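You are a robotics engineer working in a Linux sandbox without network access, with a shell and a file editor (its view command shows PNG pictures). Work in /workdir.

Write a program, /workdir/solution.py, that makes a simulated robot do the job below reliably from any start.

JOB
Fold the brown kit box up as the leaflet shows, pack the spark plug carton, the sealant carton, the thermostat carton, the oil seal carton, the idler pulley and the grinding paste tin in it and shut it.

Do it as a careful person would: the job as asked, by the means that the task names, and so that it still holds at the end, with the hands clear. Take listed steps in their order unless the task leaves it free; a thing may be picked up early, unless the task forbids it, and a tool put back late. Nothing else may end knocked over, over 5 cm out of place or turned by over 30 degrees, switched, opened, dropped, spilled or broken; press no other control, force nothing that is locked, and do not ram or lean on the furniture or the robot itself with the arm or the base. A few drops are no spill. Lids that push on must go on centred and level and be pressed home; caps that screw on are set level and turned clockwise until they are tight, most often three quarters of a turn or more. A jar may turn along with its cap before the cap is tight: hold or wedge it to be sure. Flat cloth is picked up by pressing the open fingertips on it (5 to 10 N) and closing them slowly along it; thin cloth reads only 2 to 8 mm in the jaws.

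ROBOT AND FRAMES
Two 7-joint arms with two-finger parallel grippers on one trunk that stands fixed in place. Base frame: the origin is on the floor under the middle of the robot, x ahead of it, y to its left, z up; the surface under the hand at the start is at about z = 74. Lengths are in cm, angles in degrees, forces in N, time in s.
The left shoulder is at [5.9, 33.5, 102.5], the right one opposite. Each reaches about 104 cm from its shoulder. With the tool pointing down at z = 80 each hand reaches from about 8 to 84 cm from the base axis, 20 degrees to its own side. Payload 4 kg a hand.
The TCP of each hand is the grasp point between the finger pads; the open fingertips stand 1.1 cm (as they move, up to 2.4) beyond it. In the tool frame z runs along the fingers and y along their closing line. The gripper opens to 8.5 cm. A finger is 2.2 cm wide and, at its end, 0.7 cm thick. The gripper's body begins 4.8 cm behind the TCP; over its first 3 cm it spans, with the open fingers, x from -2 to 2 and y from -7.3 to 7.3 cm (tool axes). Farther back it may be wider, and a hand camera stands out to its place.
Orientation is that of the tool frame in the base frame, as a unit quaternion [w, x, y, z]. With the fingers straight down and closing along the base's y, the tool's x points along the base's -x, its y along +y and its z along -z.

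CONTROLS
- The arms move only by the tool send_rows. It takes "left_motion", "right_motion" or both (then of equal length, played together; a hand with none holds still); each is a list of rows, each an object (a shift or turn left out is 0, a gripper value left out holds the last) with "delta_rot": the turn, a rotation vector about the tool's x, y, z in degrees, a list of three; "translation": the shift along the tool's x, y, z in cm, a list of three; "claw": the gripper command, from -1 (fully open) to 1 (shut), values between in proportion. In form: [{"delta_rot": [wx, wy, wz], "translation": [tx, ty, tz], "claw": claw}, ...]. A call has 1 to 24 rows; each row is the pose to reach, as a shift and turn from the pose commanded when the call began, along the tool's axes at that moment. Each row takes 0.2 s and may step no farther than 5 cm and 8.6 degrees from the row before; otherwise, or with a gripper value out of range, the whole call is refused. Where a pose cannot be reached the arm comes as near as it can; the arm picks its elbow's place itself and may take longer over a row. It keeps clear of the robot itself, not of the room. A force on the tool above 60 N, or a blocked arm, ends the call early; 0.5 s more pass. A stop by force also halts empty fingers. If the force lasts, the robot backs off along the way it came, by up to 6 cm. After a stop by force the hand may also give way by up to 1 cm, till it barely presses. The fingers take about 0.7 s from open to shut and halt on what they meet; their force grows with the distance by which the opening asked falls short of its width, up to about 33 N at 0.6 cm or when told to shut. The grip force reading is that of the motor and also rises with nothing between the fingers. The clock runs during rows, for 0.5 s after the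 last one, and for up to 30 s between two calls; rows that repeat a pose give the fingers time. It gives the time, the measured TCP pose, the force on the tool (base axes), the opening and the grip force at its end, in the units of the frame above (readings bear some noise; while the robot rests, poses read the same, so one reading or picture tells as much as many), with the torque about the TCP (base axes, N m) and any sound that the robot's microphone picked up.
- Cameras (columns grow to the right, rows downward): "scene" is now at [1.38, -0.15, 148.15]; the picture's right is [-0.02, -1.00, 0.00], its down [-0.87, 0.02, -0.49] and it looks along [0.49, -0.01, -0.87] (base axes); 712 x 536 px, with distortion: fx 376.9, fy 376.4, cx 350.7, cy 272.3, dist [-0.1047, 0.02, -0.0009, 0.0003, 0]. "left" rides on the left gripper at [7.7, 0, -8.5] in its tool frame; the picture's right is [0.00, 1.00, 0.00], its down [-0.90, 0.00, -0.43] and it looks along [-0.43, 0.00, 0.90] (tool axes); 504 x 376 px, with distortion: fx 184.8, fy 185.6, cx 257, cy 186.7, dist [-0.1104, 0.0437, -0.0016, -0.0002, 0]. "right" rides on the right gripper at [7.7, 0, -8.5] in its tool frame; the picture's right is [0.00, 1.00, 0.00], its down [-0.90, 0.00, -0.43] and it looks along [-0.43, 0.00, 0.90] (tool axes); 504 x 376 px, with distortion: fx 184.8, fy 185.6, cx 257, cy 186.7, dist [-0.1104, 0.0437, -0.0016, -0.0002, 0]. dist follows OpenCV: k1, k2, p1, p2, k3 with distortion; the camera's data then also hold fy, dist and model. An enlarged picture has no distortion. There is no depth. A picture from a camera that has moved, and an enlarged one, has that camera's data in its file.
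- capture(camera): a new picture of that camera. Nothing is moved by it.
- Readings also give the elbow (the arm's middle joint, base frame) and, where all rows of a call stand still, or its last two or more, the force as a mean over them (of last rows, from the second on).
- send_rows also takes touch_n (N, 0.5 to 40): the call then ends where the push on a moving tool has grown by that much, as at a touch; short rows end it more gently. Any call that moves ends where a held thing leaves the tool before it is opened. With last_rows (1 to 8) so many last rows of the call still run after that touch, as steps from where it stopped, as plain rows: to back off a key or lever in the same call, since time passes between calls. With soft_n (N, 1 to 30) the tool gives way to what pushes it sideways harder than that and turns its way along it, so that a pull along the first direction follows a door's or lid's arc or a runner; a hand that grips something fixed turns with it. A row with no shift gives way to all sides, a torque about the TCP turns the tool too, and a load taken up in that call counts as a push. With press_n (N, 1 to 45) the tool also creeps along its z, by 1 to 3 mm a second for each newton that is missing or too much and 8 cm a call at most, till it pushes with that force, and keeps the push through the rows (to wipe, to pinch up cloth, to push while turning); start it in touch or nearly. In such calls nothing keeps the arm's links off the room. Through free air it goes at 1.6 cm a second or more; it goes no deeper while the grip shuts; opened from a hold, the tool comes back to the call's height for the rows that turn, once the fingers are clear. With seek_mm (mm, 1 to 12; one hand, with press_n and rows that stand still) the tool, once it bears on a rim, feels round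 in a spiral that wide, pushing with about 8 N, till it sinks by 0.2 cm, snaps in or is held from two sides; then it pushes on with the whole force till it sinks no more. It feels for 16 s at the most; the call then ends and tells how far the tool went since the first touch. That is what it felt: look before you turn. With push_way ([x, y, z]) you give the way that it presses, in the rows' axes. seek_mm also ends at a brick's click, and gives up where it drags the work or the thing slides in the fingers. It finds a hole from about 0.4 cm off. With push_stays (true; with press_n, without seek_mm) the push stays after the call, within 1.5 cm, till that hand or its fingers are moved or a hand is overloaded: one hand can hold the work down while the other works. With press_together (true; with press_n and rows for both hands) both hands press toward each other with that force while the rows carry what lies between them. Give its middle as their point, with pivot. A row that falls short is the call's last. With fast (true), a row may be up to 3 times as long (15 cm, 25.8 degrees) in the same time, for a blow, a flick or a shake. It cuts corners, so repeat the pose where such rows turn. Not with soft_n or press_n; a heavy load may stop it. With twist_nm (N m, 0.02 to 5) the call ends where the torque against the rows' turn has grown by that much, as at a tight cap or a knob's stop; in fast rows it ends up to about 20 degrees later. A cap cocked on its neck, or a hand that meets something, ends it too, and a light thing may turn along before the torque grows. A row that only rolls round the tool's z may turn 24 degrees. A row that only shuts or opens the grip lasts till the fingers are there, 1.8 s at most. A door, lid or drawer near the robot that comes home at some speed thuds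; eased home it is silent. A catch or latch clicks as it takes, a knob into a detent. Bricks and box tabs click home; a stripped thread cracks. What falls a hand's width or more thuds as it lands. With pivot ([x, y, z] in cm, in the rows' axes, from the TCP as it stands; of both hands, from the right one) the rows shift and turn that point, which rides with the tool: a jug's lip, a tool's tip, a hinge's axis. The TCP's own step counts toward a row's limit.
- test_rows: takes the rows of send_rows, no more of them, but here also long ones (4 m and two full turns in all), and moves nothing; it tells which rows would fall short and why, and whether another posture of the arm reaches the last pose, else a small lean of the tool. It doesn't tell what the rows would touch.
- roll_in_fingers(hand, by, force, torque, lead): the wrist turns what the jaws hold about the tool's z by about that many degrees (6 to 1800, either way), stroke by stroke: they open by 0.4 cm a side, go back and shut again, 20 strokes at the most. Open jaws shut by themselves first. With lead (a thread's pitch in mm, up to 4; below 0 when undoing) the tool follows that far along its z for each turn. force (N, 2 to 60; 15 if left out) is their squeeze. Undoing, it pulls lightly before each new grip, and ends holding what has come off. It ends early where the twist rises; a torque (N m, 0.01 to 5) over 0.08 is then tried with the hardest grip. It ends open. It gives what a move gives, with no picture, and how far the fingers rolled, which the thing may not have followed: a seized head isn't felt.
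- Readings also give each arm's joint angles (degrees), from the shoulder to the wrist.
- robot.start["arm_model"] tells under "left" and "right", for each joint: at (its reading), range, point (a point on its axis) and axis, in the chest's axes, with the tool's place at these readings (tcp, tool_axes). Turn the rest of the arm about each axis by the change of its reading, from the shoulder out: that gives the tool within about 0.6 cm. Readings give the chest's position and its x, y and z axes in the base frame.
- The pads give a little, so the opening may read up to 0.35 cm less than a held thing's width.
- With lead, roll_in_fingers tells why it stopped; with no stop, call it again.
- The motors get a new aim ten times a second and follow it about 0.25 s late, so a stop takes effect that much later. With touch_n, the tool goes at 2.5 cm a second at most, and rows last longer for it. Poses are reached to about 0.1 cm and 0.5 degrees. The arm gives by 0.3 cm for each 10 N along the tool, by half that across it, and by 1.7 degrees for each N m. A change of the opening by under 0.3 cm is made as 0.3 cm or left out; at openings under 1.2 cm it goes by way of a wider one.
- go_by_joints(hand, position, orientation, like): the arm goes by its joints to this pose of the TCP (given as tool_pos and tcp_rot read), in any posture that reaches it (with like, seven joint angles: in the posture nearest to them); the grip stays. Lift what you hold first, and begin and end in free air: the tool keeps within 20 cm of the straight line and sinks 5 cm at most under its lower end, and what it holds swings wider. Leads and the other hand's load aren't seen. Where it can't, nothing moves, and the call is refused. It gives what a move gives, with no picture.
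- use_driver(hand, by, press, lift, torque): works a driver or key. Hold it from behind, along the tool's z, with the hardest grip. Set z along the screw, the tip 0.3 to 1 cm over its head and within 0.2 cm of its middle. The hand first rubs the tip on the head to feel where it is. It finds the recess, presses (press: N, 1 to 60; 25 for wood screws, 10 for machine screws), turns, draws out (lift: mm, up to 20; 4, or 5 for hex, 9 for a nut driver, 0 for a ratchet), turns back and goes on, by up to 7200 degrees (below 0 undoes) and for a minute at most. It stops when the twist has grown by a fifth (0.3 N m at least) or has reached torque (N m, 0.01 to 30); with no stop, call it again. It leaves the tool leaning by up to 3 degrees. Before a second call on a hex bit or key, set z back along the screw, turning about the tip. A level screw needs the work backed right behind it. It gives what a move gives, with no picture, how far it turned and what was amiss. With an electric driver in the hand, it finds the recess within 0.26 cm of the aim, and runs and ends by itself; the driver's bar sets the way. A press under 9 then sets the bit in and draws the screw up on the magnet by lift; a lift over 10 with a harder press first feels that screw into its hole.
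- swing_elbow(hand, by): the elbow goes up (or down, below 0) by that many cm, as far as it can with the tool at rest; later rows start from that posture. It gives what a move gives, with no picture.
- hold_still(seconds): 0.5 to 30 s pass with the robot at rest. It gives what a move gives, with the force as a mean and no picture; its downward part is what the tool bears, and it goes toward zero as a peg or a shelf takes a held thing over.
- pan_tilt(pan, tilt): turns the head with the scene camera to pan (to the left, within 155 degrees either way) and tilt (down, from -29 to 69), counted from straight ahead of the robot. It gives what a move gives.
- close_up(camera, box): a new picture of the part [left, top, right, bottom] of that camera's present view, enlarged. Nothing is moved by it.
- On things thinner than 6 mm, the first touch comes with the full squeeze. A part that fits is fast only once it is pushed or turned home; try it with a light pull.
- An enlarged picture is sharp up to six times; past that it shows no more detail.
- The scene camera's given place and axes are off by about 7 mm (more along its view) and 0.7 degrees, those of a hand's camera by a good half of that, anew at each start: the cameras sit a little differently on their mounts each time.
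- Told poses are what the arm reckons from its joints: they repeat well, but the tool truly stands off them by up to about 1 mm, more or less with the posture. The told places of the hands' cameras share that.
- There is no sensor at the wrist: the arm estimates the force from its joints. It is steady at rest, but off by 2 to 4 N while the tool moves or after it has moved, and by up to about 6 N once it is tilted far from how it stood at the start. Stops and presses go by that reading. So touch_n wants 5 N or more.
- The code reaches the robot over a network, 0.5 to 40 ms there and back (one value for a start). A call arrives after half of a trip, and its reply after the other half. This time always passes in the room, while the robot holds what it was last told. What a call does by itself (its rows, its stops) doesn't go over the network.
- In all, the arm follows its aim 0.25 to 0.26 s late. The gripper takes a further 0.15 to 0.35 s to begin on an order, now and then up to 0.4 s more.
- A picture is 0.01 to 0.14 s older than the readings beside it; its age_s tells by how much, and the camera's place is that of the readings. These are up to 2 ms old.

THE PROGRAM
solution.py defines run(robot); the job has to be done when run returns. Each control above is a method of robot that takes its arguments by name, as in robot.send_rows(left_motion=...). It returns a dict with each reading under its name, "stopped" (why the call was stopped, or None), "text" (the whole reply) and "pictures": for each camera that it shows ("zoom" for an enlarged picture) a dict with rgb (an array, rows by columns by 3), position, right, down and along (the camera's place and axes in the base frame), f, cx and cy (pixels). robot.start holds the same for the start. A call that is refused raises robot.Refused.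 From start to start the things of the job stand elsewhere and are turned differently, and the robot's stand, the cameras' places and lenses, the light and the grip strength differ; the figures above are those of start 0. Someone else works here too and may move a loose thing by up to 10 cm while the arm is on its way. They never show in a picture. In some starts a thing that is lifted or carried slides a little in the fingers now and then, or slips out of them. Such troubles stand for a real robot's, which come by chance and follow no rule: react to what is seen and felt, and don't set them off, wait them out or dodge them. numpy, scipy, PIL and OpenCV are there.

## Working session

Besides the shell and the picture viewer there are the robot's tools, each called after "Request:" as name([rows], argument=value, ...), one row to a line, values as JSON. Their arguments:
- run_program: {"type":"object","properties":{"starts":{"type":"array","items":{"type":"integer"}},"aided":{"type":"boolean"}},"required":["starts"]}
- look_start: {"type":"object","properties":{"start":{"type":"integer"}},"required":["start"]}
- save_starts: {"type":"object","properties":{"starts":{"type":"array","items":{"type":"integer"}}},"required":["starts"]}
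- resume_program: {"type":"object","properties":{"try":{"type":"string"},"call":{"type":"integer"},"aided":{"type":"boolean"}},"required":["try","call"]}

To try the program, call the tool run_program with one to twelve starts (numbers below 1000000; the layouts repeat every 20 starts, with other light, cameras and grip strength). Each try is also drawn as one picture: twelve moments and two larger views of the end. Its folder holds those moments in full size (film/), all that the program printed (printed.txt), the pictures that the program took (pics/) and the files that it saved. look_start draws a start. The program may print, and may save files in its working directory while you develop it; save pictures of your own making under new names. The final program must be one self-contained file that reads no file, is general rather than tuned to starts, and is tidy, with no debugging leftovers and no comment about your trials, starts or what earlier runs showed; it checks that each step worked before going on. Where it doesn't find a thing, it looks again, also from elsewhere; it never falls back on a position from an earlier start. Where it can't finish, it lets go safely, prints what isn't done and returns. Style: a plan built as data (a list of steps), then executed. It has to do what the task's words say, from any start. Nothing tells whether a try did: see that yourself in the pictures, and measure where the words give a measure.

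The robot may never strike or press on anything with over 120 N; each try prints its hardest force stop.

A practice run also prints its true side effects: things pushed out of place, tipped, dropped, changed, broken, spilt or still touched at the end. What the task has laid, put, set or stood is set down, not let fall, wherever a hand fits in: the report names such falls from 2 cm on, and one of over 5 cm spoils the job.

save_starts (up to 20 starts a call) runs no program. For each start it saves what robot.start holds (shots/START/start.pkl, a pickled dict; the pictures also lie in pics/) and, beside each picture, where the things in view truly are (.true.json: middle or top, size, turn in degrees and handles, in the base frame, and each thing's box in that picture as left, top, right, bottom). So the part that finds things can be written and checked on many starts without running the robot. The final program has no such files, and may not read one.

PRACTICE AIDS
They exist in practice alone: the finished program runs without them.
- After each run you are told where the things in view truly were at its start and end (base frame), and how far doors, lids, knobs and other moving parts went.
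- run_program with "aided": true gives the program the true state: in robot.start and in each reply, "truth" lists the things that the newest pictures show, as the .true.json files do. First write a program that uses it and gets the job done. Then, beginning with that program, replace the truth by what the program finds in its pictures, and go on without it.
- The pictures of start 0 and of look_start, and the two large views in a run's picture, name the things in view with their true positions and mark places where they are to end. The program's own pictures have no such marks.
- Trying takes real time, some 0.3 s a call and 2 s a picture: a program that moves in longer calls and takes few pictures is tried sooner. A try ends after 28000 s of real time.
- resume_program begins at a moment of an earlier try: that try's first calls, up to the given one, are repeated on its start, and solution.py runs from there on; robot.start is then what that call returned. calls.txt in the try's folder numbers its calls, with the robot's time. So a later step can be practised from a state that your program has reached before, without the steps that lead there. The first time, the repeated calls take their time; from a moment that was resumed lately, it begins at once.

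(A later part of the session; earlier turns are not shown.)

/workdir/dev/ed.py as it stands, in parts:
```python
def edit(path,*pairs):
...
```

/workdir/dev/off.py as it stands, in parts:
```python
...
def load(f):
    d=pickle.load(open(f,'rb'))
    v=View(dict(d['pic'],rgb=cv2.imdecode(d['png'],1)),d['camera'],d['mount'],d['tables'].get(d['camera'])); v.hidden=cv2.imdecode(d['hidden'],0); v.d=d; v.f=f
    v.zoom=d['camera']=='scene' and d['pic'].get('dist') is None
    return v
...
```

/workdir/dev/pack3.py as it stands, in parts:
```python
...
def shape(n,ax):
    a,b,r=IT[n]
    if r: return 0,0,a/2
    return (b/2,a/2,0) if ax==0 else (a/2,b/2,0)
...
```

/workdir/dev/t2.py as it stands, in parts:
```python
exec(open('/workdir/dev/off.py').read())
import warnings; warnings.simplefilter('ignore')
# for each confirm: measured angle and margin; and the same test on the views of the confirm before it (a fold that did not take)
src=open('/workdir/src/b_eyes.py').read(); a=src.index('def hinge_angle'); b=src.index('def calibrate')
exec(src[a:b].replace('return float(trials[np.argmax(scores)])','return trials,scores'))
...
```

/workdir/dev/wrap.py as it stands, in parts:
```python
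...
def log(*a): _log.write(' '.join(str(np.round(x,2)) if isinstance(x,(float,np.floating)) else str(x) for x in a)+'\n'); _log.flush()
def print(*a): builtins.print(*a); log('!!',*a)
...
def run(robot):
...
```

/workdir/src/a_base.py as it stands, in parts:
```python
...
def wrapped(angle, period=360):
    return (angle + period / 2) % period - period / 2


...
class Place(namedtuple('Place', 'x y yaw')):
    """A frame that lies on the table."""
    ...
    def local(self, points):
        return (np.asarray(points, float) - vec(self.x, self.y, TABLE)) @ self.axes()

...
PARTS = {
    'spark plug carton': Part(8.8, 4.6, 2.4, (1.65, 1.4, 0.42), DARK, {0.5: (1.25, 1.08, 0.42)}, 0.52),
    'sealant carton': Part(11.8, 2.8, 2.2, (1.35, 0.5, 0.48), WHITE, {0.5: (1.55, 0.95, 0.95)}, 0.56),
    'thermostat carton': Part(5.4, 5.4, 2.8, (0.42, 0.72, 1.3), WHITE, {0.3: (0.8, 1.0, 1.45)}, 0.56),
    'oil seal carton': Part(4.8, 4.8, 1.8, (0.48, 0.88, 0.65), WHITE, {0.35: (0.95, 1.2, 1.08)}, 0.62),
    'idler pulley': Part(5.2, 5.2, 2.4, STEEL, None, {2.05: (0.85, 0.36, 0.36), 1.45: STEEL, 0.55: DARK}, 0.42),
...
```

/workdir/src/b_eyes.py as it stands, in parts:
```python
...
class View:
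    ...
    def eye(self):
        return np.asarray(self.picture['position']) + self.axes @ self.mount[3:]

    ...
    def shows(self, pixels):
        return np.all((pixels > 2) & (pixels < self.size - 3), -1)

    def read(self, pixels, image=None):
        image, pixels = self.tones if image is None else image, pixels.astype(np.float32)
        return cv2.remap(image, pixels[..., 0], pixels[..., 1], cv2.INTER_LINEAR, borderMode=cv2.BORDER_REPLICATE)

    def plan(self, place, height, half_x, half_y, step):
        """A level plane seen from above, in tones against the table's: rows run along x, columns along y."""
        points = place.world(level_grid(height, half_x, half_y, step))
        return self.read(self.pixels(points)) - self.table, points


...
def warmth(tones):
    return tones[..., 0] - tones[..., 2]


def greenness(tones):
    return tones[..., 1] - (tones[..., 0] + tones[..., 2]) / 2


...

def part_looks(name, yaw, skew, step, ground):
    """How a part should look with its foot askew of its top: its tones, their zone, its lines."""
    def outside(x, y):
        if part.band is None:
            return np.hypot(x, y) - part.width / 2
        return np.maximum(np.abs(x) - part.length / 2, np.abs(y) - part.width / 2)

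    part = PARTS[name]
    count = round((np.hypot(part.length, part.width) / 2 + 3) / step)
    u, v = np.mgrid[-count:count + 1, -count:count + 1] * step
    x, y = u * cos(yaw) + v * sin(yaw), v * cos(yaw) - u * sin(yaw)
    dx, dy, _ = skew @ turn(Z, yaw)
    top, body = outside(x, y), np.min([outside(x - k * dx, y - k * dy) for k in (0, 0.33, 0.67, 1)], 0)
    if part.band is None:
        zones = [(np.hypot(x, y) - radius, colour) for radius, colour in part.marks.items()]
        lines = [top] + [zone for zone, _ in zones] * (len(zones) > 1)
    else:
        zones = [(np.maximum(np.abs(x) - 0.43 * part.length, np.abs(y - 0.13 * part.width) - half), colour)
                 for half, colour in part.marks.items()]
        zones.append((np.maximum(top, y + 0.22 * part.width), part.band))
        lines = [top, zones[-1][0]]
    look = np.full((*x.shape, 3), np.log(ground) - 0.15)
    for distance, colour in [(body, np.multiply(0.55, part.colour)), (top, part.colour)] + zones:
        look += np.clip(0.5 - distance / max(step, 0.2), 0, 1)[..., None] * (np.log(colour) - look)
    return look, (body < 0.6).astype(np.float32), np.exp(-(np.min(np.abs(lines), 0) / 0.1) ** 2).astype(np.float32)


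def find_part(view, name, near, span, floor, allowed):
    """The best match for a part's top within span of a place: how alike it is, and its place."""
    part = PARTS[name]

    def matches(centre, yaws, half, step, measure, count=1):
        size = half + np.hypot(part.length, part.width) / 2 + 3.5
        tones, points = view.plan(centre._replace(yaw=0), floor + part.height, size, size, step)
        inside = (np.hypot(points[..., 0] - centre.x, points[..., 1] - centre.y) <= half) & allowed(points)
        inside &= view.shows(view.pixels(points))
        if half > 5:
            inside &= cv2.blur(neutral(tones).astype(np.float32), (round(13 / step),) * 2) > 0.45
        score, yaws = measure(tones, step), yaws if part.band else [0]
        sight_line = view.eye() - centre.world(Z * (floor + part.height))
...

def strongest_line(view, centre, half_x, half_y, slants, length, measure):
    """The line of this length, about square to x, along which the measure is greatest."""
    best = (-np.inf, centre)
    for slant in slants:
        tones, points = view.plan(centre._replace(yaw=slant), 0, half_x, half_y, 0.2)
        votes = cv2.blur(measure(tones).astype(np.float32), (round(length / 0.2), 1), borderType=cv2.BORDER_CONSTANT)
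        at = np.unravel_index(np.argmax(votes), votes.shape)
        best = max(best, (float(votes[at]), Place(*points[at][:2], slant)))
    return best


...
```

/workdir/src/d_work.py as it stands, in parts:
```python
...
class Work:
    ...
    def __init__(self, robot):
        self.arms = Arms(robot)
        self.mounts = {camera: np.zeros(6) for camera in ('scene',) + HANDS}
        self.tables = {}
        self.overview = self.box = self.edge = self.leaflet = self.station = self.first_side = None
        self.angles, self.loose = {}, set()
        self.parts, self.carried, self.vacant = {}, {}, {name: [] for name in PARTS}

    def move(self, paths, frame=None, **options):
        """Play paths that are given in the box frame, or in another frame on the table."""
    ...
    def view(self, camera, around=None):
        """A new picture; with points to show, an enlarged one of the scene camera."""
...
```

```bash
cd /workdir; sed -n '/#22/,$p' runs/075_start158/log.txt | cut -c1-200; grep -n "therm" runs/075_start158/log.txt | head -20
```

```text
#22 pack the thermostat carton call 228 t=509
    part 61 thermos True score 0.83 at [ 58.  -60.2] err [0.2 0.  0. ] z1.4 tilt 0
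    look 62 agree 0.98 moved [-0.  0. -0.] err [ 0.03 -0.03  0.15]
!! pack the thermostat carton: the thermostat carton is not in the fingers
    part 63 thermos False score 0.14 at [ 58.  -60.2] err [-2.4 -6.7  7. ] z1.4 tilt 0
    part 63 thermos True score 0.78 at [ 60.5 -53.5] err [ 0.1 -0.   0. ] z1.4 tilt 0
    part 64 thermos True score 0.82 at [ 60.5 -53.5] err [ 0.1 -0.   0. ] z1.4 tilt 0
    look 65 agree 0.98 moved [-0.   -0.   -0.02] err [ 0.03 -0.04  0.13]
    246 538s FW=90 wt=81 iw=98 flap=65 nwing=89 fwing=91 ffe=90 |r tip[  2.8 -23.2   9.1] F[-0. -1. -1.] w3.80 stopped in row 10 (right hand): the held thing left the tool; the commanded pose is now t
      held 246 [4.  0.2 6.1] yaw 1 tilt 25 w3.80 [-0. -1. -1.]
!! pack the thermostat carton: stopped in row 10 (right hand): the held thing left the tool; the commanded pose is now the measured one
      held 247 [-11.4  -3.1   1.2] yaw -3 tilt 25 w0.00 [-1. -2. -2.]
      held 248 [-11.4  -3.   -2.4] yaw -3 tilt 25 w0.00 [-2. -2. -1.]
      held 249 [-11.5  -3.    3.3] yaw -3 tilt 25 w6.48 [-1. -3. -1.]
    part 66 thermos False score 0.08 at [ 60.5 -53.5] err [ -0.6 -11.8   3. ] z2.9 tilt 25
    part 66 thermos False score 0.42 at [ 60.5 -53.5] err [ -0.6 -11.8   3. ] z2.9 tilt 25
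    part 67 thermos False score 0.51 at [ 60.5 -53.5] err [ -0.6 -11.8   3. ] z2.9 tilt 25
    part 68 thermos False score 0.31 at [ 60.5 -53.5] err [ -0.6 -11.8   3. ] z2.9 tilt 25
    part 69 thermos False score 0.34 at [ 60.5 -53.5] err [ -0.6 -11.8   3. ] z2.9 tilt 25
    part 70 thermos True score 0.65 at [ 61.6 -40.5] err [ 0.5  1.2 -1. ] z2.9 tilt 25
    part 71 thermos True score 0.58 at [ 60.7 -40.6] err [-0.4  1.1 -7. ] z2.9 tilt 25
    look 72 agree 0.98 moved [-0.    0.    0.02] err [ 0.03 -0.03  0.22]
!! pack the thermostat carton: the thermostat carton is not in the fingers
    part 73 thermos True score 0.61 at [ 61.1 -40.7] err [ 0.3  1.2 -1. ] z2.9 tilt 25
    look 74 agree 0.98 moved [ 0.   -0.   -0.01] err [ 0.03 -0.04  0.13]
!! pack the thermostat carton: the thermostat carton is not in the fingers
!! Not done: pack the thermostat carton
9:    part 8 thermos True score 0.75 at [ 57.8 -60.1] err [-0.   0.1  1. ] z1.4 tilt 0
30:    part 15 thermos True score 0.74 at [ 57.8 -60.1] err [-0.   0.1  1. ] z1.4 tilt 0
105:#22 pack the thermostat carton call 228 t=509
106:    part 61 thermos True score 0.83 at [ 58.  -60.2] err [0.2 0.  0. ] z1.4 tilt 0
108:!! pack the thermostat carton: the thermostat carton is not in the fingers
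109:    part 63 thermos False score 0.14 at [ 58.  -60.2] err [-2.4 -6.7  7. ] z1.4 tilt 0
110:    part 63 thermos True score 0.78 at [ 60.5 -53.5] err [ 0.1 -0.   0. ] z1.4 tilt 0
111:    part 64 thermos True score 0.82 at [ 60.5 -53.5] err [ 0.1 -0.   0. ] z1.4 tilt 0
115:!! pack the thermostat carton: stopped in row 10 (right hand): the held thing left the tool; the commanded pose is now the measured one
119:    part 66 thermos False score 0.08 at [ 60.5 -53.5] err [ -0.6 -11.8   3. ] z2.9 tilt 25
120:    part 66 thermos False score 0.42 at [ 60.5 -53.5] err [ -0.6 -11.8   3. ] z2.9 tilt 25
121:    part 67 thermos False score 0.51 at [ 60.5 -53.5] err [ -0.6 -11.8   3. ] z2.9 tilt 25
122:    part 68 thermos False score 0.31 at [ 60.5 -53.5] err [ -0.6 -11.8   3. ] z2.9 tilt 25
123:    part 69 thermos False score 0.34 at [ 60.5 -53.5] err [ -0.6 -11.8   3. ] z2.9 tilt 25
124:    part 70 thermos True score 0.65 at [ 61.6 -40.5] err [ 0.5  1.2 -1. ] z2.9 tilt 25
125:    part 71 thermos True score 0.58 at [ 60.7 -40.6] err [-0.4  1.1 -7. ] z2.9 tilt 25
127:!! pack the thermostat carton: the thermostat carton is not in the fingers
128:    part 73 thermos True score 0.61 at [ 61.1 -40.7] err [ 0.3  1.2 -1. ] z2.9 tilt 25
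130:!! pack the thermostat carton: the thermostat carton is not in the fingers
131:!! Not done: pack the thermostat carton
```

```bash
cd /workdir; sed -n '/#23/,/#24/p' runs/075_start155/log.txt | cut -c1-200; echo; sed -n '/#4 /,/#5 /p' runs/075_start163/log.txt | cut -c1-200; echo;  sed -n '/#14/,/#15/p' runs/075_start156/log.txt | cut -c1-200
```

```text
#23 pack the grinding paste tin call 237 t=511
    part 63 grindin True score 0.80 at [49.6 37.5] err [-0.   0.1  0. ] z1.2 tilt 0
    look 64 agree 0.99 moved [0.02 0.   0.03] err [-0.11  0.01  0.25]
!! pack the grinding paste tin: the grinding paste tin is not in the fingers
    part 65 grindin False score 0.32 at [49.6 37.5] err [-4.5  4.1  0. ] z1.2 tilt 0
    part 65 grindin True score 0.79 at [54.  33.6] err [-0.1  0.2  0. ] z1.2 tilt 0
    part 66 grindin True score 0.81 at [54.  33.6] err [-0.1  0.2  0. ] z1.2 tilt 0
    look 67 agree 0.99 moved [0.01 0.   0.02] err [-0.1   0.02  0.27]
      held 255 [-0.1 -0.  -0.4] yaw -27 tilt 0 w4.43 [0. 0. 0.]
      held 256 [-0.1  0.  -0.4] yaw -28 tilt 0 w4.43 [-1. -0.  1.]
      held 257 [-0.1 -0.  -0.4] yaw -28 tilt 0 w4.43 [-2.  0.  3.]
      held 258 [-0.2  0.   4.9] yaw -28 tilt 0 w6.05 [-0. -0. -0.]
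    part 68 grindin True score 0.85 at [0.6 0.9] err [ 0.1 -0.   0. ] z1.5 tilt 0
    part 69 grindin True score 0.74 at [6.4 1.5] err [0. 0. 0.] z1.5 tilt 0
#24 pack the oil seal carton call 269 t=562

#4 clear the way call 19 t=45
    part 10 spark p True score 0.81 at [51.  21.4] err [-0.   0.1  1. ] z1.2 tilt 0
    25 66s  |l tip[16.4 39.6  9.1] F[ 0. -0.  1.] w3.55 stopped in row 5 (left hand): the held thing left the tool; the commanded pose is now the 
      held 25 [0.2 0.5 7.9] yaw 0 tilt 0 w3.55 [ 0. -0.  1.]
!! clear the way: stopped in row 5 (left hand): the held thing left the tool; the commanded pose is now the measured one
      held 26 [-0.   0.2  2.8] yaw 0 tilt 0 w0.00 [1. 0. 0.]
      held 27 [-0.  -0.   1.1] yaw 0 tilt 0 w0.00 [-7.  5. 35.]
      held 28 [ 0.1 -1.3  4.9] yaw 1 tilt 0 w5.58 [-0. -1.  0.]
    part 11 spark p True score 0.80 at [50.7 20.3] err [0.  0.1 0. ] z1.2 tilt 0
      held 37 [-0.   0.  -0.4] yaw 0 tilt 0 w4.60 [ 2. -1. -2.]
      held 38 [ 0.1  0.  -0.3] yaw 0 tilt 0 w4.60 [-0.  1. -2.]
      held 39 [0.  0.1 5. ] yaw 0 tilt 0 w6.04 [-0.  1. -0.]
    part 12 spark p True score 0.80 at [70.  20.1] err [-0.   0.1  0. ] z1.2 tilt 0
#5 raise the first side wall call 42 t=99

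#14 roll the front wall over the ears call 87 t=204
    look 32 agree 1.00 moved [-0.01 -0.    0.01] err [0.06 0.01 0.43]
!! roll the front wall over the ears: the inner wall is not in the fingers
    look 34 agree 1.00 moved [ 0.14  0.1  -0.37] err [0.1  0.01 0.06]
    part 33 spark p True score 0.75 at [49.9 26.4] err [-0.1  0.1  0. ] z1.2 tilt 0
    part 33 sealant True score 0.75 at [63.4 25.1] err [-0.1  0.1  0. ] z1.1 tilt 0
    part 33 thermos True score 0.76 at [ 53.8 -53.7] err [0.2 0.1 1. ] z1.4 tilt 0
    part 33 oil sea True score 0.76 at [ 51.5 -42.4] err [ 0.2 -0.   4. ] z0.9 tilt 0
    part 33 idler p True score 0.61 at [ 66.5 -43.6] err [0.2 0.  0. ] z1.2 tilt 0
    part 33 grindin True score 0.79 at [49.4 37.5] err [-0.1  0.   0. ] z1.2 tilt 0
    look 35 agree 1.00 moved [ 0. -0.  0.] err [0.11 0.   0.06]
    111 273s FW=89 wt=8 iw=129 nbe=89 fw=87 ffe=90 fbe=87 |r tip[ 4.5 -7.2  3.9] F[-2.  1.  1.] w2.20 stopped in row 7 (right hand): the held thing left the tool; the commanded pose is now the
    118 287s FW=90 wt=82 iw=97 nw=89 nfe=90 nbe=89 fw=89 ffe=90 |r tip[ 4.5 -7.8  1.4] F[ 1. -4.  2.] w1.56 heard: click, click 
    look 36 agree 1.00 moved [0.13 0.38 1.18] err [ 0.03 -0.02  0.17]
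    hinge 36 front wall true 89.5 seen 89.0 | FW=90 wt=82 iw=97 nfe=90 ffe=90
#15 fold the near wing call 123 t=293
```

```bash
cd /workdir; cat dev/show.py; python3 dev/show.py x /tmp/a.png 075_start158:66 075_start158:67 075_start158:70 075_start158:73; tail -32 runs/075_start158/joints.txt | cut -c1-150
```

```text
# show.py run_dir out.png k1 k2 ... : montage of saved views
import sys,pickle,cv2,numpy as np
d=sys.argv[1]; ims=[]
for k in sys.argv[3:]:
    dd=d
    if ':' in k: dd,k=k.split(':'); dd='runs/'+dd
    v=pickle.load(open(f'{dd}/view{int(k):03}.pkl','rb'))
    im=cv2.imdecode(v['png'],1)[...,::-1].copy()
    s=min(660/im.shape[1],500/im.shape[0]); im=cv2.resize(im,None,fx=s,fy=s,interpolation=cv2.INTER_AREA)
    c=np.zeros((500,660,3),np.uint8); c[:im.shape[0],:im.shape[1]]=im[:500,:660]
    cv2.putText(c,f"{k} {v['camera']} {v['step']}",(5,15),0,0.5,(0,255,255),1); ims.append(c)
n=3 if len(ims)>4 else 2
while len(ims)%n: ims.append(np.zeros_like(ims[0]))
cv2.imwrite(sys.argv[2],np.vstack([np.hstack(ims[i:i+n]) for i in range(0,len(ims),n)]))
237 hermostat carton [ -20   65  -86   82 -115  -90   26] tip[56 19 88] att[0 0 2] | [ -40   63  -84   82 -117  -88   52] tip[ 58 -38  88] att[0 0 2]
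238 hermostat carton  | [ -56   73  -84   69 -108  -91   97] tip[ 58 -60  84] att[ 0  0 19]
240 hermostat carton  | [ -50   72  -83   71 -109  -89   82] tip[ 60 -54  84] att[ 0  0 12]
243 hermostat carton  | [ -50   76  -80   73 -107  -85   81] tip[ 60 -54  79] att[ 0  0 12]
244 hermostat carton  | [ -50   79  -79   74 -104  -83   80] tip[ 61 -53  76] att[ 0  0 12]
245 hermostat carton  | [ -50   79  -79   74 -104  -83   80] tip[ 60 -53  75] att[ 0  0 12]
246 hermostat carton  | [ -38   69  -81   79 -112  -86   59] tip[ 61 -38  83] att[0 0 8]
247 hermostat carton  | [ -50   75  -80   73 -107  -85   81] tip[ 60 -54  78] att[ 0  0 12]
248 hermostat carton  | [ -50   78  -78   74 -105  -82   80] tip[ 60 -53  75] att[ 0  0 12]
249 hermostat carton  | [ -50   74  -80   72 -108  -86   81] tip[ 61 -54  80] att[ 0  0 12]
250 hermostat carton [ -20   65  -86   82 -115  -90   26] tip[56 19 89] att[0 0 2] | 
251 hermostat carton  | [ -49   70  -82   69 -112  -90   83] tip[ 61 -54  86] att[ 0  0 12]
252 hermostat carton [ -20   65  -86   82 -116  -90   26] tip[56 19 89] att[0 0 2] | [ -40   63  -84   82 -117  -88   52] tip[ 58 -38  89] att[0 0 2]
253 hermostat carton  | [ -50   71  -82   70 -111  -89   83] tip[ 60 -53  84] att[ 0  0 12]
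255 hermostat carton [ -81   64 -117  123 -126  -96   41] tip[30 46 92] att[ 0  0 -1] | [ -88   52 -108  123 -131  -83   51] tip[ 30 -46  92] att[0 0 
257 hermostat carton [ -81   63 -117  123 -127  -95   40] tip[30 46 92] att[0 0 0] | [ -11   54  -74   70 -129  -90   38] tip[ 57 -15  96] att[0 0 2]
259 hermostat carton [ -20   59  -88   77 -121  -95   31] tip[56 20 96] att[0 0 2] | [ -88   52 -108  123 -131  -82   52] tip[ 30 -46  92] att[0 0 0]
261 hermostat carton [ -82   63 -117  123 -127  -95   41] tip[30 46 92] att[0 0 0] | [ -45   58  -84   72 -122  -94   65] tip[ 58 -45  96] att[0 0 2]
263 hermostat carton  | [ -26   72  -73   52 -118 -100   75] tip[ 64 -40  85] att[-2 12  8]
266 hermostat carton  | [ -40   71  -75   81 -111  -79   55] tip[ 61 -41  79] att[0 0 2]
267 hermostat carton  | [ -40   74  -74   82 -108  -76   54] tip[ 61 -41  76] att[0 0 2]
268 hermostat carton  | [ -40   74  -74   82 -109  -76   54] tip[ 61 -41  75] att[0 0 2]
269 hermostat carton [ -82   63 -117  123 -127  -95   41] tip[30 46 92] att[0 0 0] | 
270 hermostat carton  | [ -40   66  -79   77 -116  -86   58] tip[ 61 -41  86] att[0 0 2]
271 hermostat carton [ -20   64  -85   82 -116  -89   27] tip[56 19 88] att[0 0 2] | [ -40   62  -81   82 -119  -86   53] tip[ 58 -38  89] att[0 0 2]
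272 hermostat carton  | [ -40   67  -78   78 -115  -84   58] tip[ 61 -41  84] att[0 0 2]
275 hermostat carton  | [ -39   72  -75   80 -111  -79   55] tip[ 61 -41  79] att[0 0 1]
276 hermostat carton  | [ -39   74  -73   81 -109  -76   54] tip[ 61 -41  76] att[0 0 1]
277 hermostat carton  | [ -39   74  -73   81 -109  -76   54] tip[ 61 -41  75] att[0 0 1]
278 hermostat carton [ -20   64  -85   82 -116  -89   27] tip[56 19 88] att[0 0 2] | 
279 hermostat carton  | [ -39   66  -78   76 -116  -86   58] tip[ 61 -41  86] att[0 0 1]
280 hermostat carton [ -20   64  -85   82 -116  -89   27] tip[56 19 88] att[0 0 2] | [ -40   62  -82   81 -119  -87   54] tip[ 58 -38  89] att[0 0 2]
```

View /tmp/a.png

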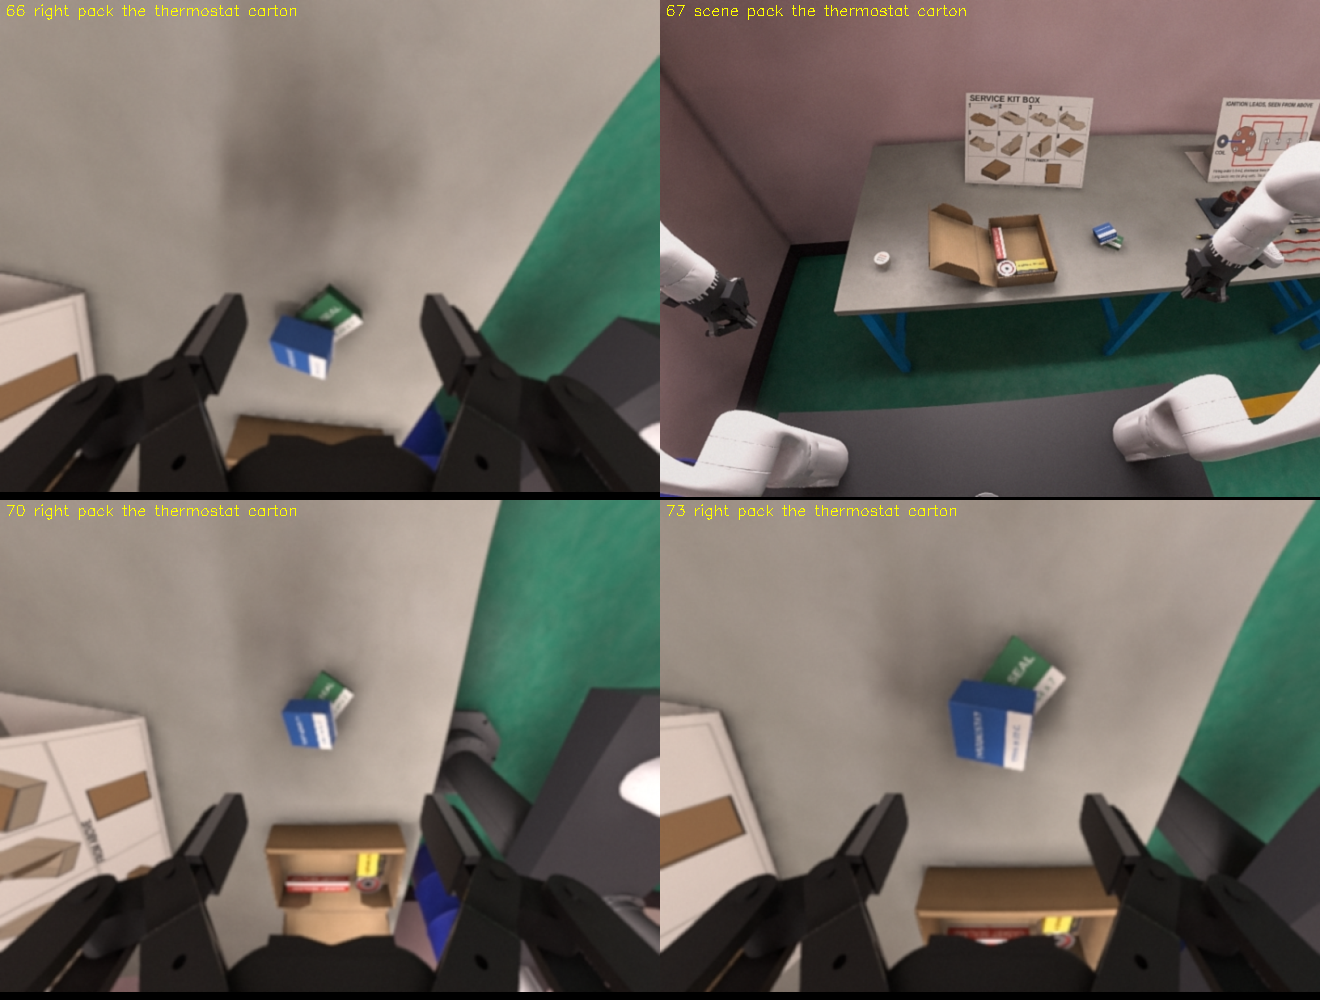

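```bash
cd /workdir; ls runs/075_start158 | grep -v view | head -50 | tr '\n' ' '; sed -n '266,270p;275,279p' runs/075_start158/calls.txt | cut -c1-250; grep -h -B0 -A1 "held thing left" runs/0[5-7]*/log.txt | grep -v "^--" | grep -A1 "|[lr] tip" | grep -B1 "held [0-9]" | cut -c1-170 | grep -v "^--" | head -40
```

```text
calls.txt film film.png joints.txt log.txt pics printed.txt solution.py state00.pkl state01.pkl state02.pkl state03.pkl state04.pkl state05.pkl state06.pkl state07.pkl state08.pkl state09.pkl state10.pkl state11.pkl state12.pkl state13.pkl state14.pkl state15.pkl state16.pkl state17.pkl state18.pkl state19.pkl state20.pkl state21.pkl state22.pkl 266 575.8 s send_rows
267 577.6 s send_rows
268 579.7 s send_rows
269 581.0 s send_rows
270 584.1 s send_rows
275 591.6 s send_rows
276 593.4 s send_rows
277 595.2 s send_rows
278 596.6 s send_rows
279 598.7 s send_rows
    183 370s FW=90 wt=82 iw=98 flap=67 nw=89 nfe=90 fw=89 ffe=90 |l tip[11.7 51.  17.6] F[ 2. -0.  0.] w0.00 stopped in row 6 (left hand): the held thing left the tool; t
      held 183 [ 2.9  0.1 16.5] yaw 15 tilt 0 w0.00 [2. 0. 0.]
    195 408s FW=90 wt=81 iw=98 flap=66 nw=89 nfe=90 fw=89 ffe=90 |l tip[ 2.5 47.6 11.2] F[-1.  1. -2.] w0.00 stopped in row 4 (left hand): the held thing left the tool; t
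      held 195 [-1.7 -0.1 10.1] yaw 0 tilt 0 w0.00 [-1.  1. -2.]
    272 546s FW=90 wt=83 bw=33 flap=68 nwing=92 fwing=92 ffe=90 |r tip[ 15.9 -30.3   9.1] F[-1. -0. -2.] w3.20 stopped in row 5 (right hand): the held thing left the tool
      held 272 [ 2.9 -1.   8.3] yaw 10 tilt 0 w3.20 [-1. -0. -2.]
    262 527s FW=90 wt=83 iw=96 flap=65 nfe=90 fwing=91 ffe=90 |r tip[ -2.8 -19.6   9. ] F[-1.  0.  0.] w0.19 heard: thud stopped in row 9 (right hand): the held thing lef
      held 262 [ 3.6 -6.5  8. ] yaw 8 tilt 0 w0.19 [-1.  0.  0.]
    245 494s FW=90 wt=83 iw=96 flap=68 nw=89 fw=89 fwing=92 |l tip[20.1 36.5 17.6] F[-1.  3. -0.] w0.12 stopped in row 6 (left hand): the held thing left the tool; the co
      held 245 [ 5.4  5.1 16.4] yaw 41 tilt 180 w0.12 [-2.  3. -0.]
    183 419s FW=90 wt=84 iw=96 flap=64 nwing=91 nfe=90 fwing=90 |r tip[-13.1 -18.3   8.9] F[ 1.  1. -0.] w1.48 stopped in row 6 (right hand): the held thing left the tool
      held 183 [2.6 1.2 7.7] yaw -37 tilt 0 w1.48 [ 1.  1. -0.]
    182 408s FW=90 wt=87 iw=92 flap=66 nw=89 nfe=90 fw=89 ffe=90 |l tip[20.6 51.3 10.6] F[-1.  1. -2.] w3.25 stopped in row 5 (left hand): the held thing left the tool; t
      held 182 [ 0.1 -0.   9.4] yaw -1 tilt 0 w3.25 [-1.  1. -2.]
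    25 77s  |l tip[-4.5 38.2  9.1] F[ 1. -1.  1.] w2.91 stopped in row 5 (left hand): the held thing left the tool; the commanded pose is now the 
      held 25 [-0.4 -0.1  7.8] yaw 0 tilt 2 w2.91 [ 1. -1.  1.]
    226 487s FW=90 wt=82 iw=97 flap=67 nwing=92 fwing=92 ffe=90 |r tip[  4.9 -23.3   9. ] F[-2. -1.  1.] w2.48 stopped in row 5 (right hand): the held thing left the tool
      held 226 [ 1.6 -0.2  7.6] yaw -3 tilt 0 w2.48 [-2. -2.  1.]
    204 437s FW=90 wt=82 iw=97 flap=68 nwing=91 fwing=92 ffe=90 |r tip[  3.8 -28.1   9. ] F[-0. -1.  0.] w0.39 stopped in row 6 (right hand): the held thing left the tool
      held 204 [4.4 1.6 7.8] yaw -28 tilt 0 w0.39 [-0. -1.  0.]
    225 493s FW=90 wt=81 iw=98 flap=64 nwing=90 nfe=90 fwing=92 |r tip[ -1.2 -26.9   9.2] F[-1.  1.  0.] w4.28 stopped in row 8 (right hand): the held thing left the tool
      held 225 [ 4.3 -0.9  7.8] yaw -12 tilt 0 w4.28 [-1.  1.  0.]
    246 538s FW=90 wt=81 iw=98 flap=65 nwing=89 fwing=91 ffe=90 |r tip[  2.8 -23.2   9.1] F[-0. -1. -1.] w3.80 stopped in row 10 (right hand): the held thing left the too
      held 246 [4.  0.2 6.1] yaw 1 tilt 25 w3.80 [-0. -1. -1.]
    25 66s  |l tip[16.4 39.6  9.1] F[ 0. -0.  1.] w3.55 stopped in row 5 (left hand): the held thing left the tool; the commanded pose is now the 
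      held 25 [0.2 0.5 7.9] yaw 0 tilt 0 w3.55 [ 0. -0.  1.]
```

```bash
cd /workdir; cat dev/x_drop.py; grep -n "part \|INJ\|!!" runs/064_start123/log.txt | cut -c1-130 | head -30; grep -l "tilt 180" runs/*/log.txt; cat dev/off.py; cat dev/ed.py
```

```text
def extra(work):
    for name in SLOTS:
        try: pack(work,name); continue
        except Trouble as t: log('!!',t)
        work.carried.clear(); recover(work); work.view('scene')
        t=_st['truth'][name]; c=work.box.local(t['centre']); log('   LIES',name,c,'yaw',t['yaw'],'tilt',t['tilt'],short())
        hand='left' if c[1]>8 else 'right'
        for sw in (-60,0,60):
            ax=turn(Z,sw)@upright(own_side(hand))
            try: work.travel({hand:tip_at(work.box.world(vec(c[0],c[1],max(c[2],2)+12)),ax,WIDE)}); v=work.view(hand)
            except Trouble as t: log('!!',t)
        log('   views to',v.k)
        work.stand_aside(hand)
2:    part 1 spark p True score 0.80 at [69.1 20. ] err [0.1 0.1 0. ] z1.2 tilt 0
4:    INJECT spark plug carton [12.01 20.32 20.25]
7:!! the held thing left the tool (injected)
10:    part 7 idler p True score 0.88 at [ 63.6 -58. ] err [-0.2 -0.   0. ] z1.2 tilt 0
13:    INJECT idler pulley [ 1.05 -9.23  9.  ]
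15:!! the held thing left the tool (injected)
18:    part 13 sealant True score 0.81 at [50.5 32.1] err [ 0.1  0.  -1. ] z1.1 tilt 0
20:    INJECT sealant carton [ 1.89  7.73 20.25]
23:!! the held thing left the tool (injected)
26:    part 19 thermos True score 0.81 at [ 56.4 -49.2] err [-0.2 -0.1 -2. ] z1.4 tilt 0
28:    INJECT thermostat carton [ 3.3  -6.09  9.  ]
30:!! the held thing left the tool (injected)
34:    part 25 grindin True score 0.82 at [65.4 28.5] err [0.1 0.1 0. ] z1.2 tilt 0
36:    INJECT grinding paste tin [ 5.02 13.21 20.25]
39:!! the held thing left the tool (injected)
42:    part 31 oil sea True score 0.75 at [ 68.8 -42.3] err [-0.1 -0.  -1. ] z0.9 tilt 0
45:    INJECT oil seal carton [ 1.54 -6.05  9.  ]
47:!! the held thing left the tool (injected)
runs/064_start123/log.txt
# offline helpers: exec the source, load saved views
import glob,pickle,sys,time
exec(''.join(open(f).read() for f in sorted(glob.glob('/workdir/src/*.py'))))
np.set_printoptions(precision=2,suppress=True,linewidth=200)
def load(f):
    d=pickle.load(open(f,'rb'))
    v=View(dict(d['pic'],rgb=cv2.imdecode(d['png'],1)),d['camera'],d['mount'],d['tables'].get(d['camera'])); v.hidden=cv2.imdecode(d['hidden'],0); v.d=d; v.f=f
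    v.zoom=d['camera']=='scene' and d['pic'].get('dist') is None
    return v
def files(*pats): return [f for p in pats for f in sorted(glob.glob(f'/workdir/runs/{p}/view*.pkl'))]
def bgr(v): return np.ascontiguousarray(np.asarray(v.picture['rgb'])[...,::-1])
def edit(path,*pairs):
    path='/workdir/'+path; s=open(path).read()
    for x,y in pairs:
        if isinstance(x,tuple):
            a=s.index(x[0]); b=s.index(x[1],a) if x[1] else len(s); s=s[:a]+y+s[b:]
        else:
            assert s.count(x)==1,(s.count(x),x); s=s.replace(x,y)
    open(path,'w').write(s)
```

```bash
cd /workdir; grep "LIES\|views to" runs/064_start123/log.txt | cut -c1-100; python3 dev/show.py runs/064_start123 /tmp/a.png 5 11 17 23 29 35
```

```text
   LIES spark plug carton [10.92 24.52  2.3 ] yaw -73.0 tilt 90 FW=90 wt=84 iw=96 flap=68 nfe=90 fwi
   views to 6
   LIES idler pulley [ 1.09 -5.64  2.9 ] yaw -171.0 tilt 90 FW=90 wt=83 iw=96 flap=68 nwing=92 fwing
   views to 12
   LIES sealant carton [3.03 3.67 1.4 ] yaw 6.0 tilt 0 FW=90 wt=83 iw=96 bw=31 flap=68 nwing=92 fwin
   views to 18
   LIES thermostat carton [ 5.42 -0.45  3.  ] yaw -87.0 tilt 90 FW=90 wt=83 iw=96 flap=68 nwing=92 n
   views to 24
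   LIES grinding paste tin [26.11 40.98  1.2 ] yaw -49.0 tilt 180 FW=90 wt=83 iw=96 bw=31 flap=68 nw
   views to 30
   LIES oil seal carton [ 5.08 -4.64  2.7 ] yaw 98.0 tilt 90 FW=90 wt=83 iw=96 bw=31 flap=68 nwing=9
   views to 36
```

View /tmp/a.png

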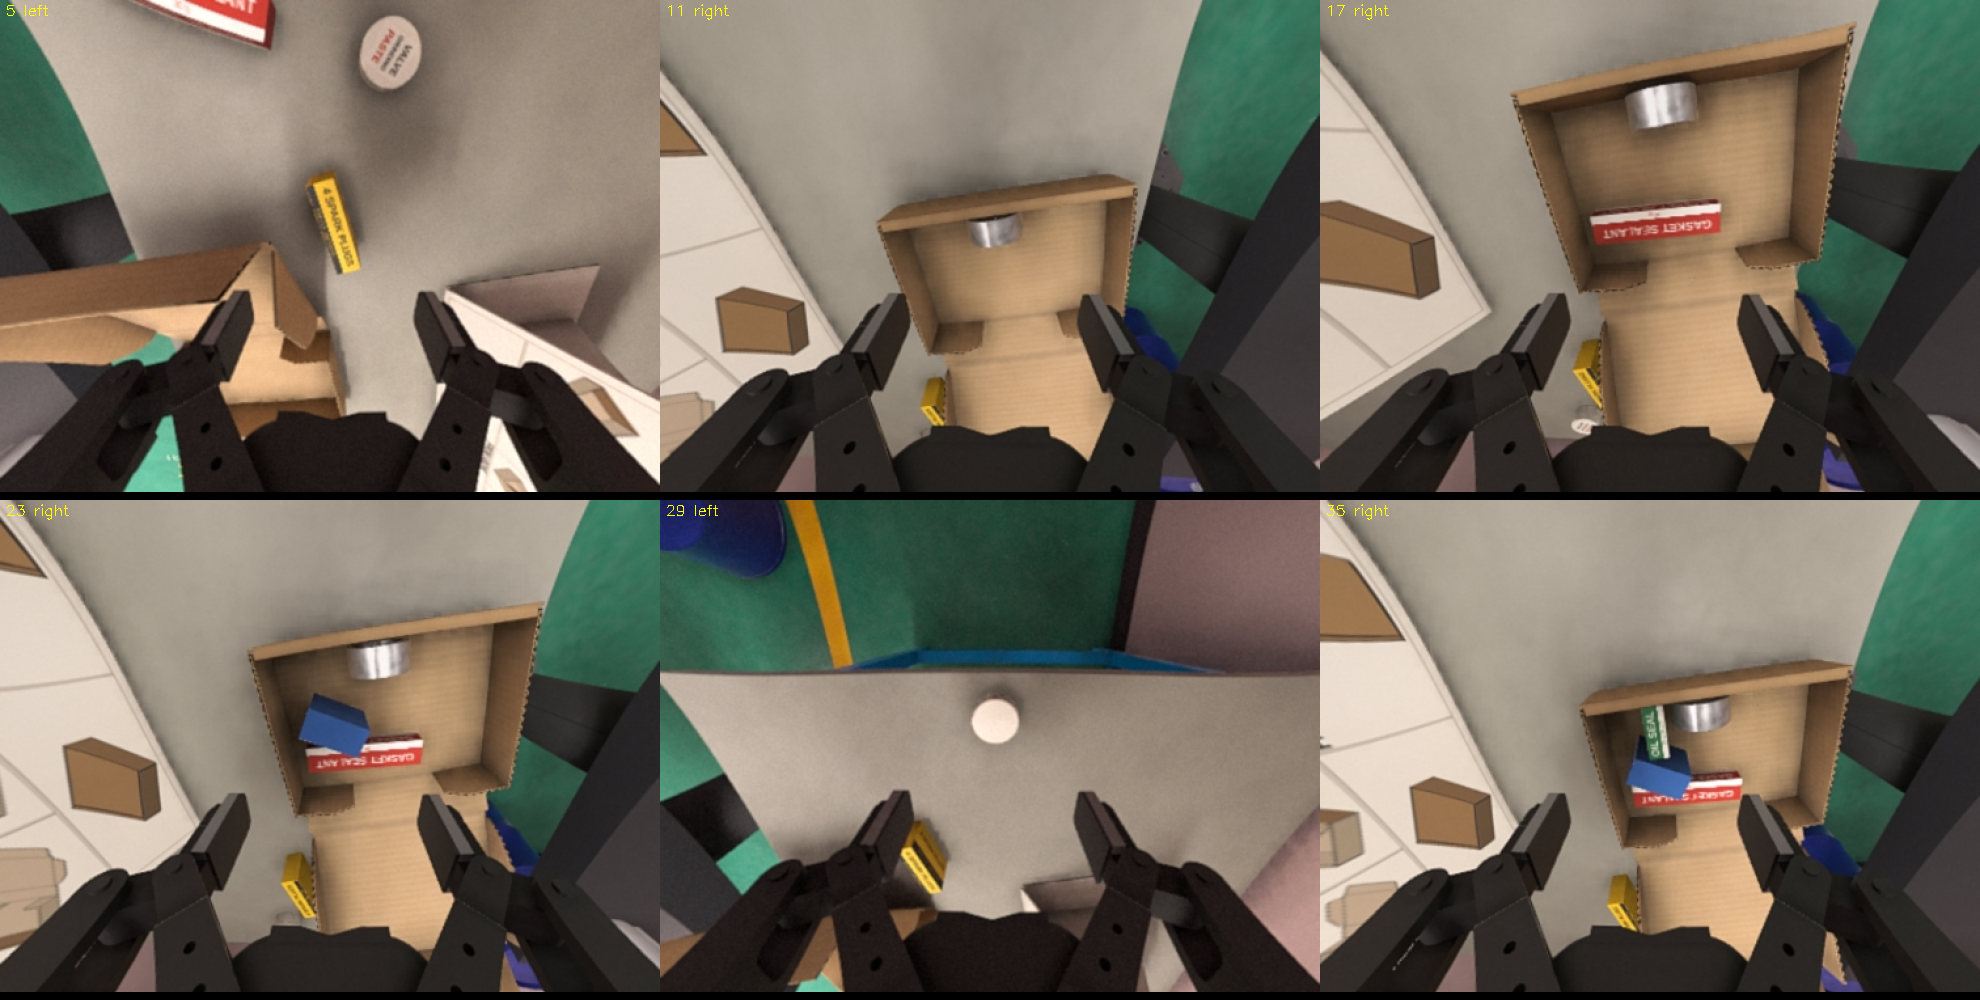

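```bash
cd /workdir; cp -r src /tmp/src_075; cat > /tmp/e.py <<'EOF'
import sys; sys.path.insert(0,'/workdir/dev')
from ed import edit
edit('src/b_eyes.py',
("def part_looks(name, yaw, skew, step, ground):","def part_looks(part, yaw, skew, step, ground):"),
("    part = PARTS[name]\n    count = round(","    count = round("),
("""        zones.append((np.maximum(top, y + 0.22 * part.width), part.band))
        lines = [top, zones[-1][0]]
""","""        zones.append((np.maximum(top, y + 0.22 * part.width), part.band))
        lines = [top] + [zones[-1][0]] * (len(zones) > 1)
"""),
("def find_part(view, name, near, span, floor, allowed):","def find_part(view, part, near, span, floor, allowed):"),
("""its place.\"\"\"
    part = PARTS[name]

    def matches""","""its place.\"\"\"
    def matches"""),
("part_looks(name, yaw, skew","part_looks(part, yaw, skew"),
("def strongest_line(",'''def find_patches(view, part, near, span, on_card):
    """Patches of a part's colours round a place, however it lies: the place and the size of each."""
    def tinted(colour):
        seen, own = (np.stack([warmth(t), 2 * greenness(t)], -1) for t in (tones, np.log(colour)))
        return np.linalg.norm(seen - own, axis=-1) < 0.55 * np.linalg.norm(own)

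    step = 0.2
    tones, points = view.plan(near._replace(yaw=0), 3, span, span, step)
    mask = tinted(part.colour)
    if part.band is None:
        mask = (np.abs(warmth(tones)) < 0.2) & ((tones[..., 1] > 0.25) | on_card(points))
        mask |= tinted(next(iter(part.marks.values())))
    pixels = view.pixels(points)
    mask = (mask & view.shows(pixels) & (view.read(pixels, view.hidden) == 0)).astype(np.uint8)
    for operation, size in ((cv2.MORPH_CLOSE, 7), (cv2.MORPH_OPEN, 5 if part.band else 9)):
        mask = cv2.morphologyEx(mask, operation, cv2.getStructuringElement(cv2.MORPH_ELLIPSE, (size, size)))
    for contour in cv2.findContours(mask, cv2.RETR_EXTERNAL, cv2.CHAIN_APPROX_NONE)[0]:
        rim = points[contour[:, 0, 1], contour[:, 0, 0], :2].astype(np.float32)
        centre, size, yaw = cv2.minAreaRect(rim)
        if 0.6 * part.length < max(size) < 1.7 * part.length and min(size) < 1.6 * part.width + 1:
            yield Place(*centre, yaw + 90 * (size[0] < size[1])), sorted(size)


def strongest_line('''))
edit('src/d_work.py',
("        self.parts, self.carried, self.vacant = {}, {}, {name: [] for name in PARTS}\n",
 "        self.parts, self.carried, self.vacant = {}, {}, {name: [] for name in PARTS}\n        self.fumbles, self.in_hand = dict.fromkeys(PARTS, 0), None\n"))
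EOF
python3 /tmp/e.py
cat > dev/t11.py <<'EOF'
# patches and template scores on views of tumbled parts
exec(open('/workdir/dev/off.py').read())
def test(run,k,name):
    v=load(f'/workdir/runs/{run}/view{k:03}.pkl'); t=v.d['truth'].get(name)
    if not t: return print(run,k,name,'not in view')
    box=Place(*v.d['box']); near=Place(t['centre'][0]+1,t['centre'][1]-1,0); part=PARTS[name]
    oc=lambda p: np.all(np.abs(box.local(p)[...,:2])<(10.2,7.3),-1)&bool(v.d['angles'].get('front wall'))
    ps=list(find_patches(v,part,near,12,oc))
    sc=[find_part(v,p,near,3,0,lambda p:np.ones(p.shape[:2],bool))[0] for p in (part,part._replace(marks={},band=part.band and part.colour))]
    e=v.eye(); 
    print(run[-3:],k,name[:7],'tilt',t['tilt'],'off-vertical',round(np.degrees(np.arctan2(np.hypot(*(e-t['centre'])[:2]),e[2]-t['centre'][2]))),'scores',np.round(sc,2),[(np.round([p.x-t['centre'][0],p.y-t['centre'][1],wrapped(p.yaw-t['yaw'],90)],1).tolist(),np.round(s,1).tolist()) for p,s in ps])
if __name__=='__main__':
    for ks,n in (((4,5,6),'spark plug carton'),((10,11,12,17),'idler pulley'),((16,17,18),'sealant carton'),((22,23,24),'thermostat carton'),((28,29,30),'grinding paste tin'),((34,35,36),'oil seal carton')):
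        for k in ks: test('064_start123',k,n)
    for k in (61,66,70,73): test('075_start158',k,'thermostat carton')
    for k,n in ((1,'spark plug carton'),(7,'idler pulley'),(13,'sealant carton'),(19,'thermostat carton'),(25,'grinding paste tin'),(31,'oil seal carton')): test('064_start123',k,n)
EOF
python3 dev/t11.py
```

```text
123 4 spark p tilt 90 off-vertical 20 scores [0.12 0.35] [([0.4, -0.2, -0.1], [3.3, 9.3])]
123 5 spark p tilt 90 off-vertical 20 scores [0.38 0.35] [([0.5, -0.2, 0.1], [2.2, 9.9])]
123 6 spark p tilt 90 off-vertical 20 scores [0.28 0.29] [([0.2, -0.2, -0.9], [3.4, 9.6])]
123 10 idler p tilt 90 off-vertical 21 scores [0.12 0.3 ] [([0.2, 0.4, 5.0], [3.0, 4.9])]
123 11 idler p tilt 90 off-vertical 21 scores [0.06 0.28] [([-0.2, 1.1, 0.5], [2.9, 4.7])]
123 12 idler p tilt 90 off-vertical 20 scores [0.1  0.29] [([-0.5, 0.5, -2.7], [2.9, 5.0])]
123 17 idler p tilt 90 off-vertical 4 scores [0.09 0.31] [([-0.2, -0.1, -10.0], [3.0, 4.8])]
123 16 sealant tilt 0 off-vertical 20 scores [0.68 0.38] [([-0.3, 0.4, 0.3], [2.0, 11.9])]
123 17 sealant tilt 0 off-vertical 20 scores [0.63 0.36] [([-0.2, -0.3, 0.3], [3.2, 11.6])]
123 18 sealant tilt 0 off-vertical 20 scores [0.75 0.38] [([-0.1, 0.2, 0.1], [2.0, 11.5])]
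123 22 thermos tilt 90 off-vertical 21 scores [0.38 0.33] [([0.8, 0.2, -24.8], [4.2, 6.4])]
123 23 thermos tilt 90 off-vertical 21 scores [0.49 0.35] [([-0.3, 0.6, -25.6], [4.6, 6.1])]
123 24 thermos tilt 90 off-vertical 20 scores [0.32 0.25] [([-0.9, 0.5, -24.3], [3.2, 6.6])]
123 28 grindin tilt 180 off-vertical 20 scores [0.76 0.83] [([6.7, 2.4, 19.9], [3.7, 3.8]), ([0.7, 0.2, -14.4], [4.0, 5.1])]
123 29 grindin tilt 180 off-vertical 19 scores [0.74 0.82] [([0.2, 0.7, -41.0], [4.4, 5.0])]
123 30 grindin tilt 180 off-vertical 20 scores [0.74 0.81] [([-0.0, 0.9, 44.2], [4.2, 5.2])]
123 34 oil sea tilt 90 off-vertical 21 scores [0.38 0.25] [([0.2, 0.5, 0.1], [3.3, 5.3])]
123 35 oil sea tilt 90 off-vertical 21 scores [0.29 0.23] [([0.3, 1.0, -0.9], [1.6, 5.3])]
123 36 oil sea tilt 90 off-vertical 21 scores [0.39 0.28] [([-0.4, 0.4, 0.7], [1.8, 5.4])]
158 61 thermos tilt 0 off-vertical 23 scores [0.82 0.36] [([1.0, -0.1, -2.3], [3.9, 5.8])]
158 66 thermos tilt 25 off-vertical 49 scores [0.42 0.34] [([0.4, -0.2, -19.3], [5.7, 6.8])]
158 70 thermos tilt 25 off-vertical 21 scores [0.65 0.51] [([0.6, 0.0, -9.0], [5.6, 6.0])]
158 73 thermos tilt 25 off-vertical 21 scores [0.6  0.41] [([0.6, -0.1, -13.3], [5.7, 6.2])]
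123 1 spark p tilt 0 off-vertical 22 scores [0.8  0.45] [([-0.1, 0.7, -1.0], [3.3, 8.6])]
123 7 idler p tilt 0 off-vertical 23 scores [0.88 0.13] [([-0.6, -0.3, 27.6], [4.3, 4.7])]
123 13 sealant tilt 0 off-vertical 26 scores [0.81 0.47] [([-0.4, 0.6, -0.9], [1.8, 11.4])]
123 19 thermos tilt 0 off-vertical 22 scores [0.82 0.42] [([-0.7, -0.7, -0.4], [3.8, 5.8])]
123 25 grindin tilt 0 off-vertical 23 scores [0.82 0.84] [([0.1, 0.6, 31.0], [4.2, 4.8])]
123 31 oil sea tilt 0 off-vertical 23 scores [0.76 0.41] [([0.4, -1.2, -0.4], [3.4, 4.4])]
```

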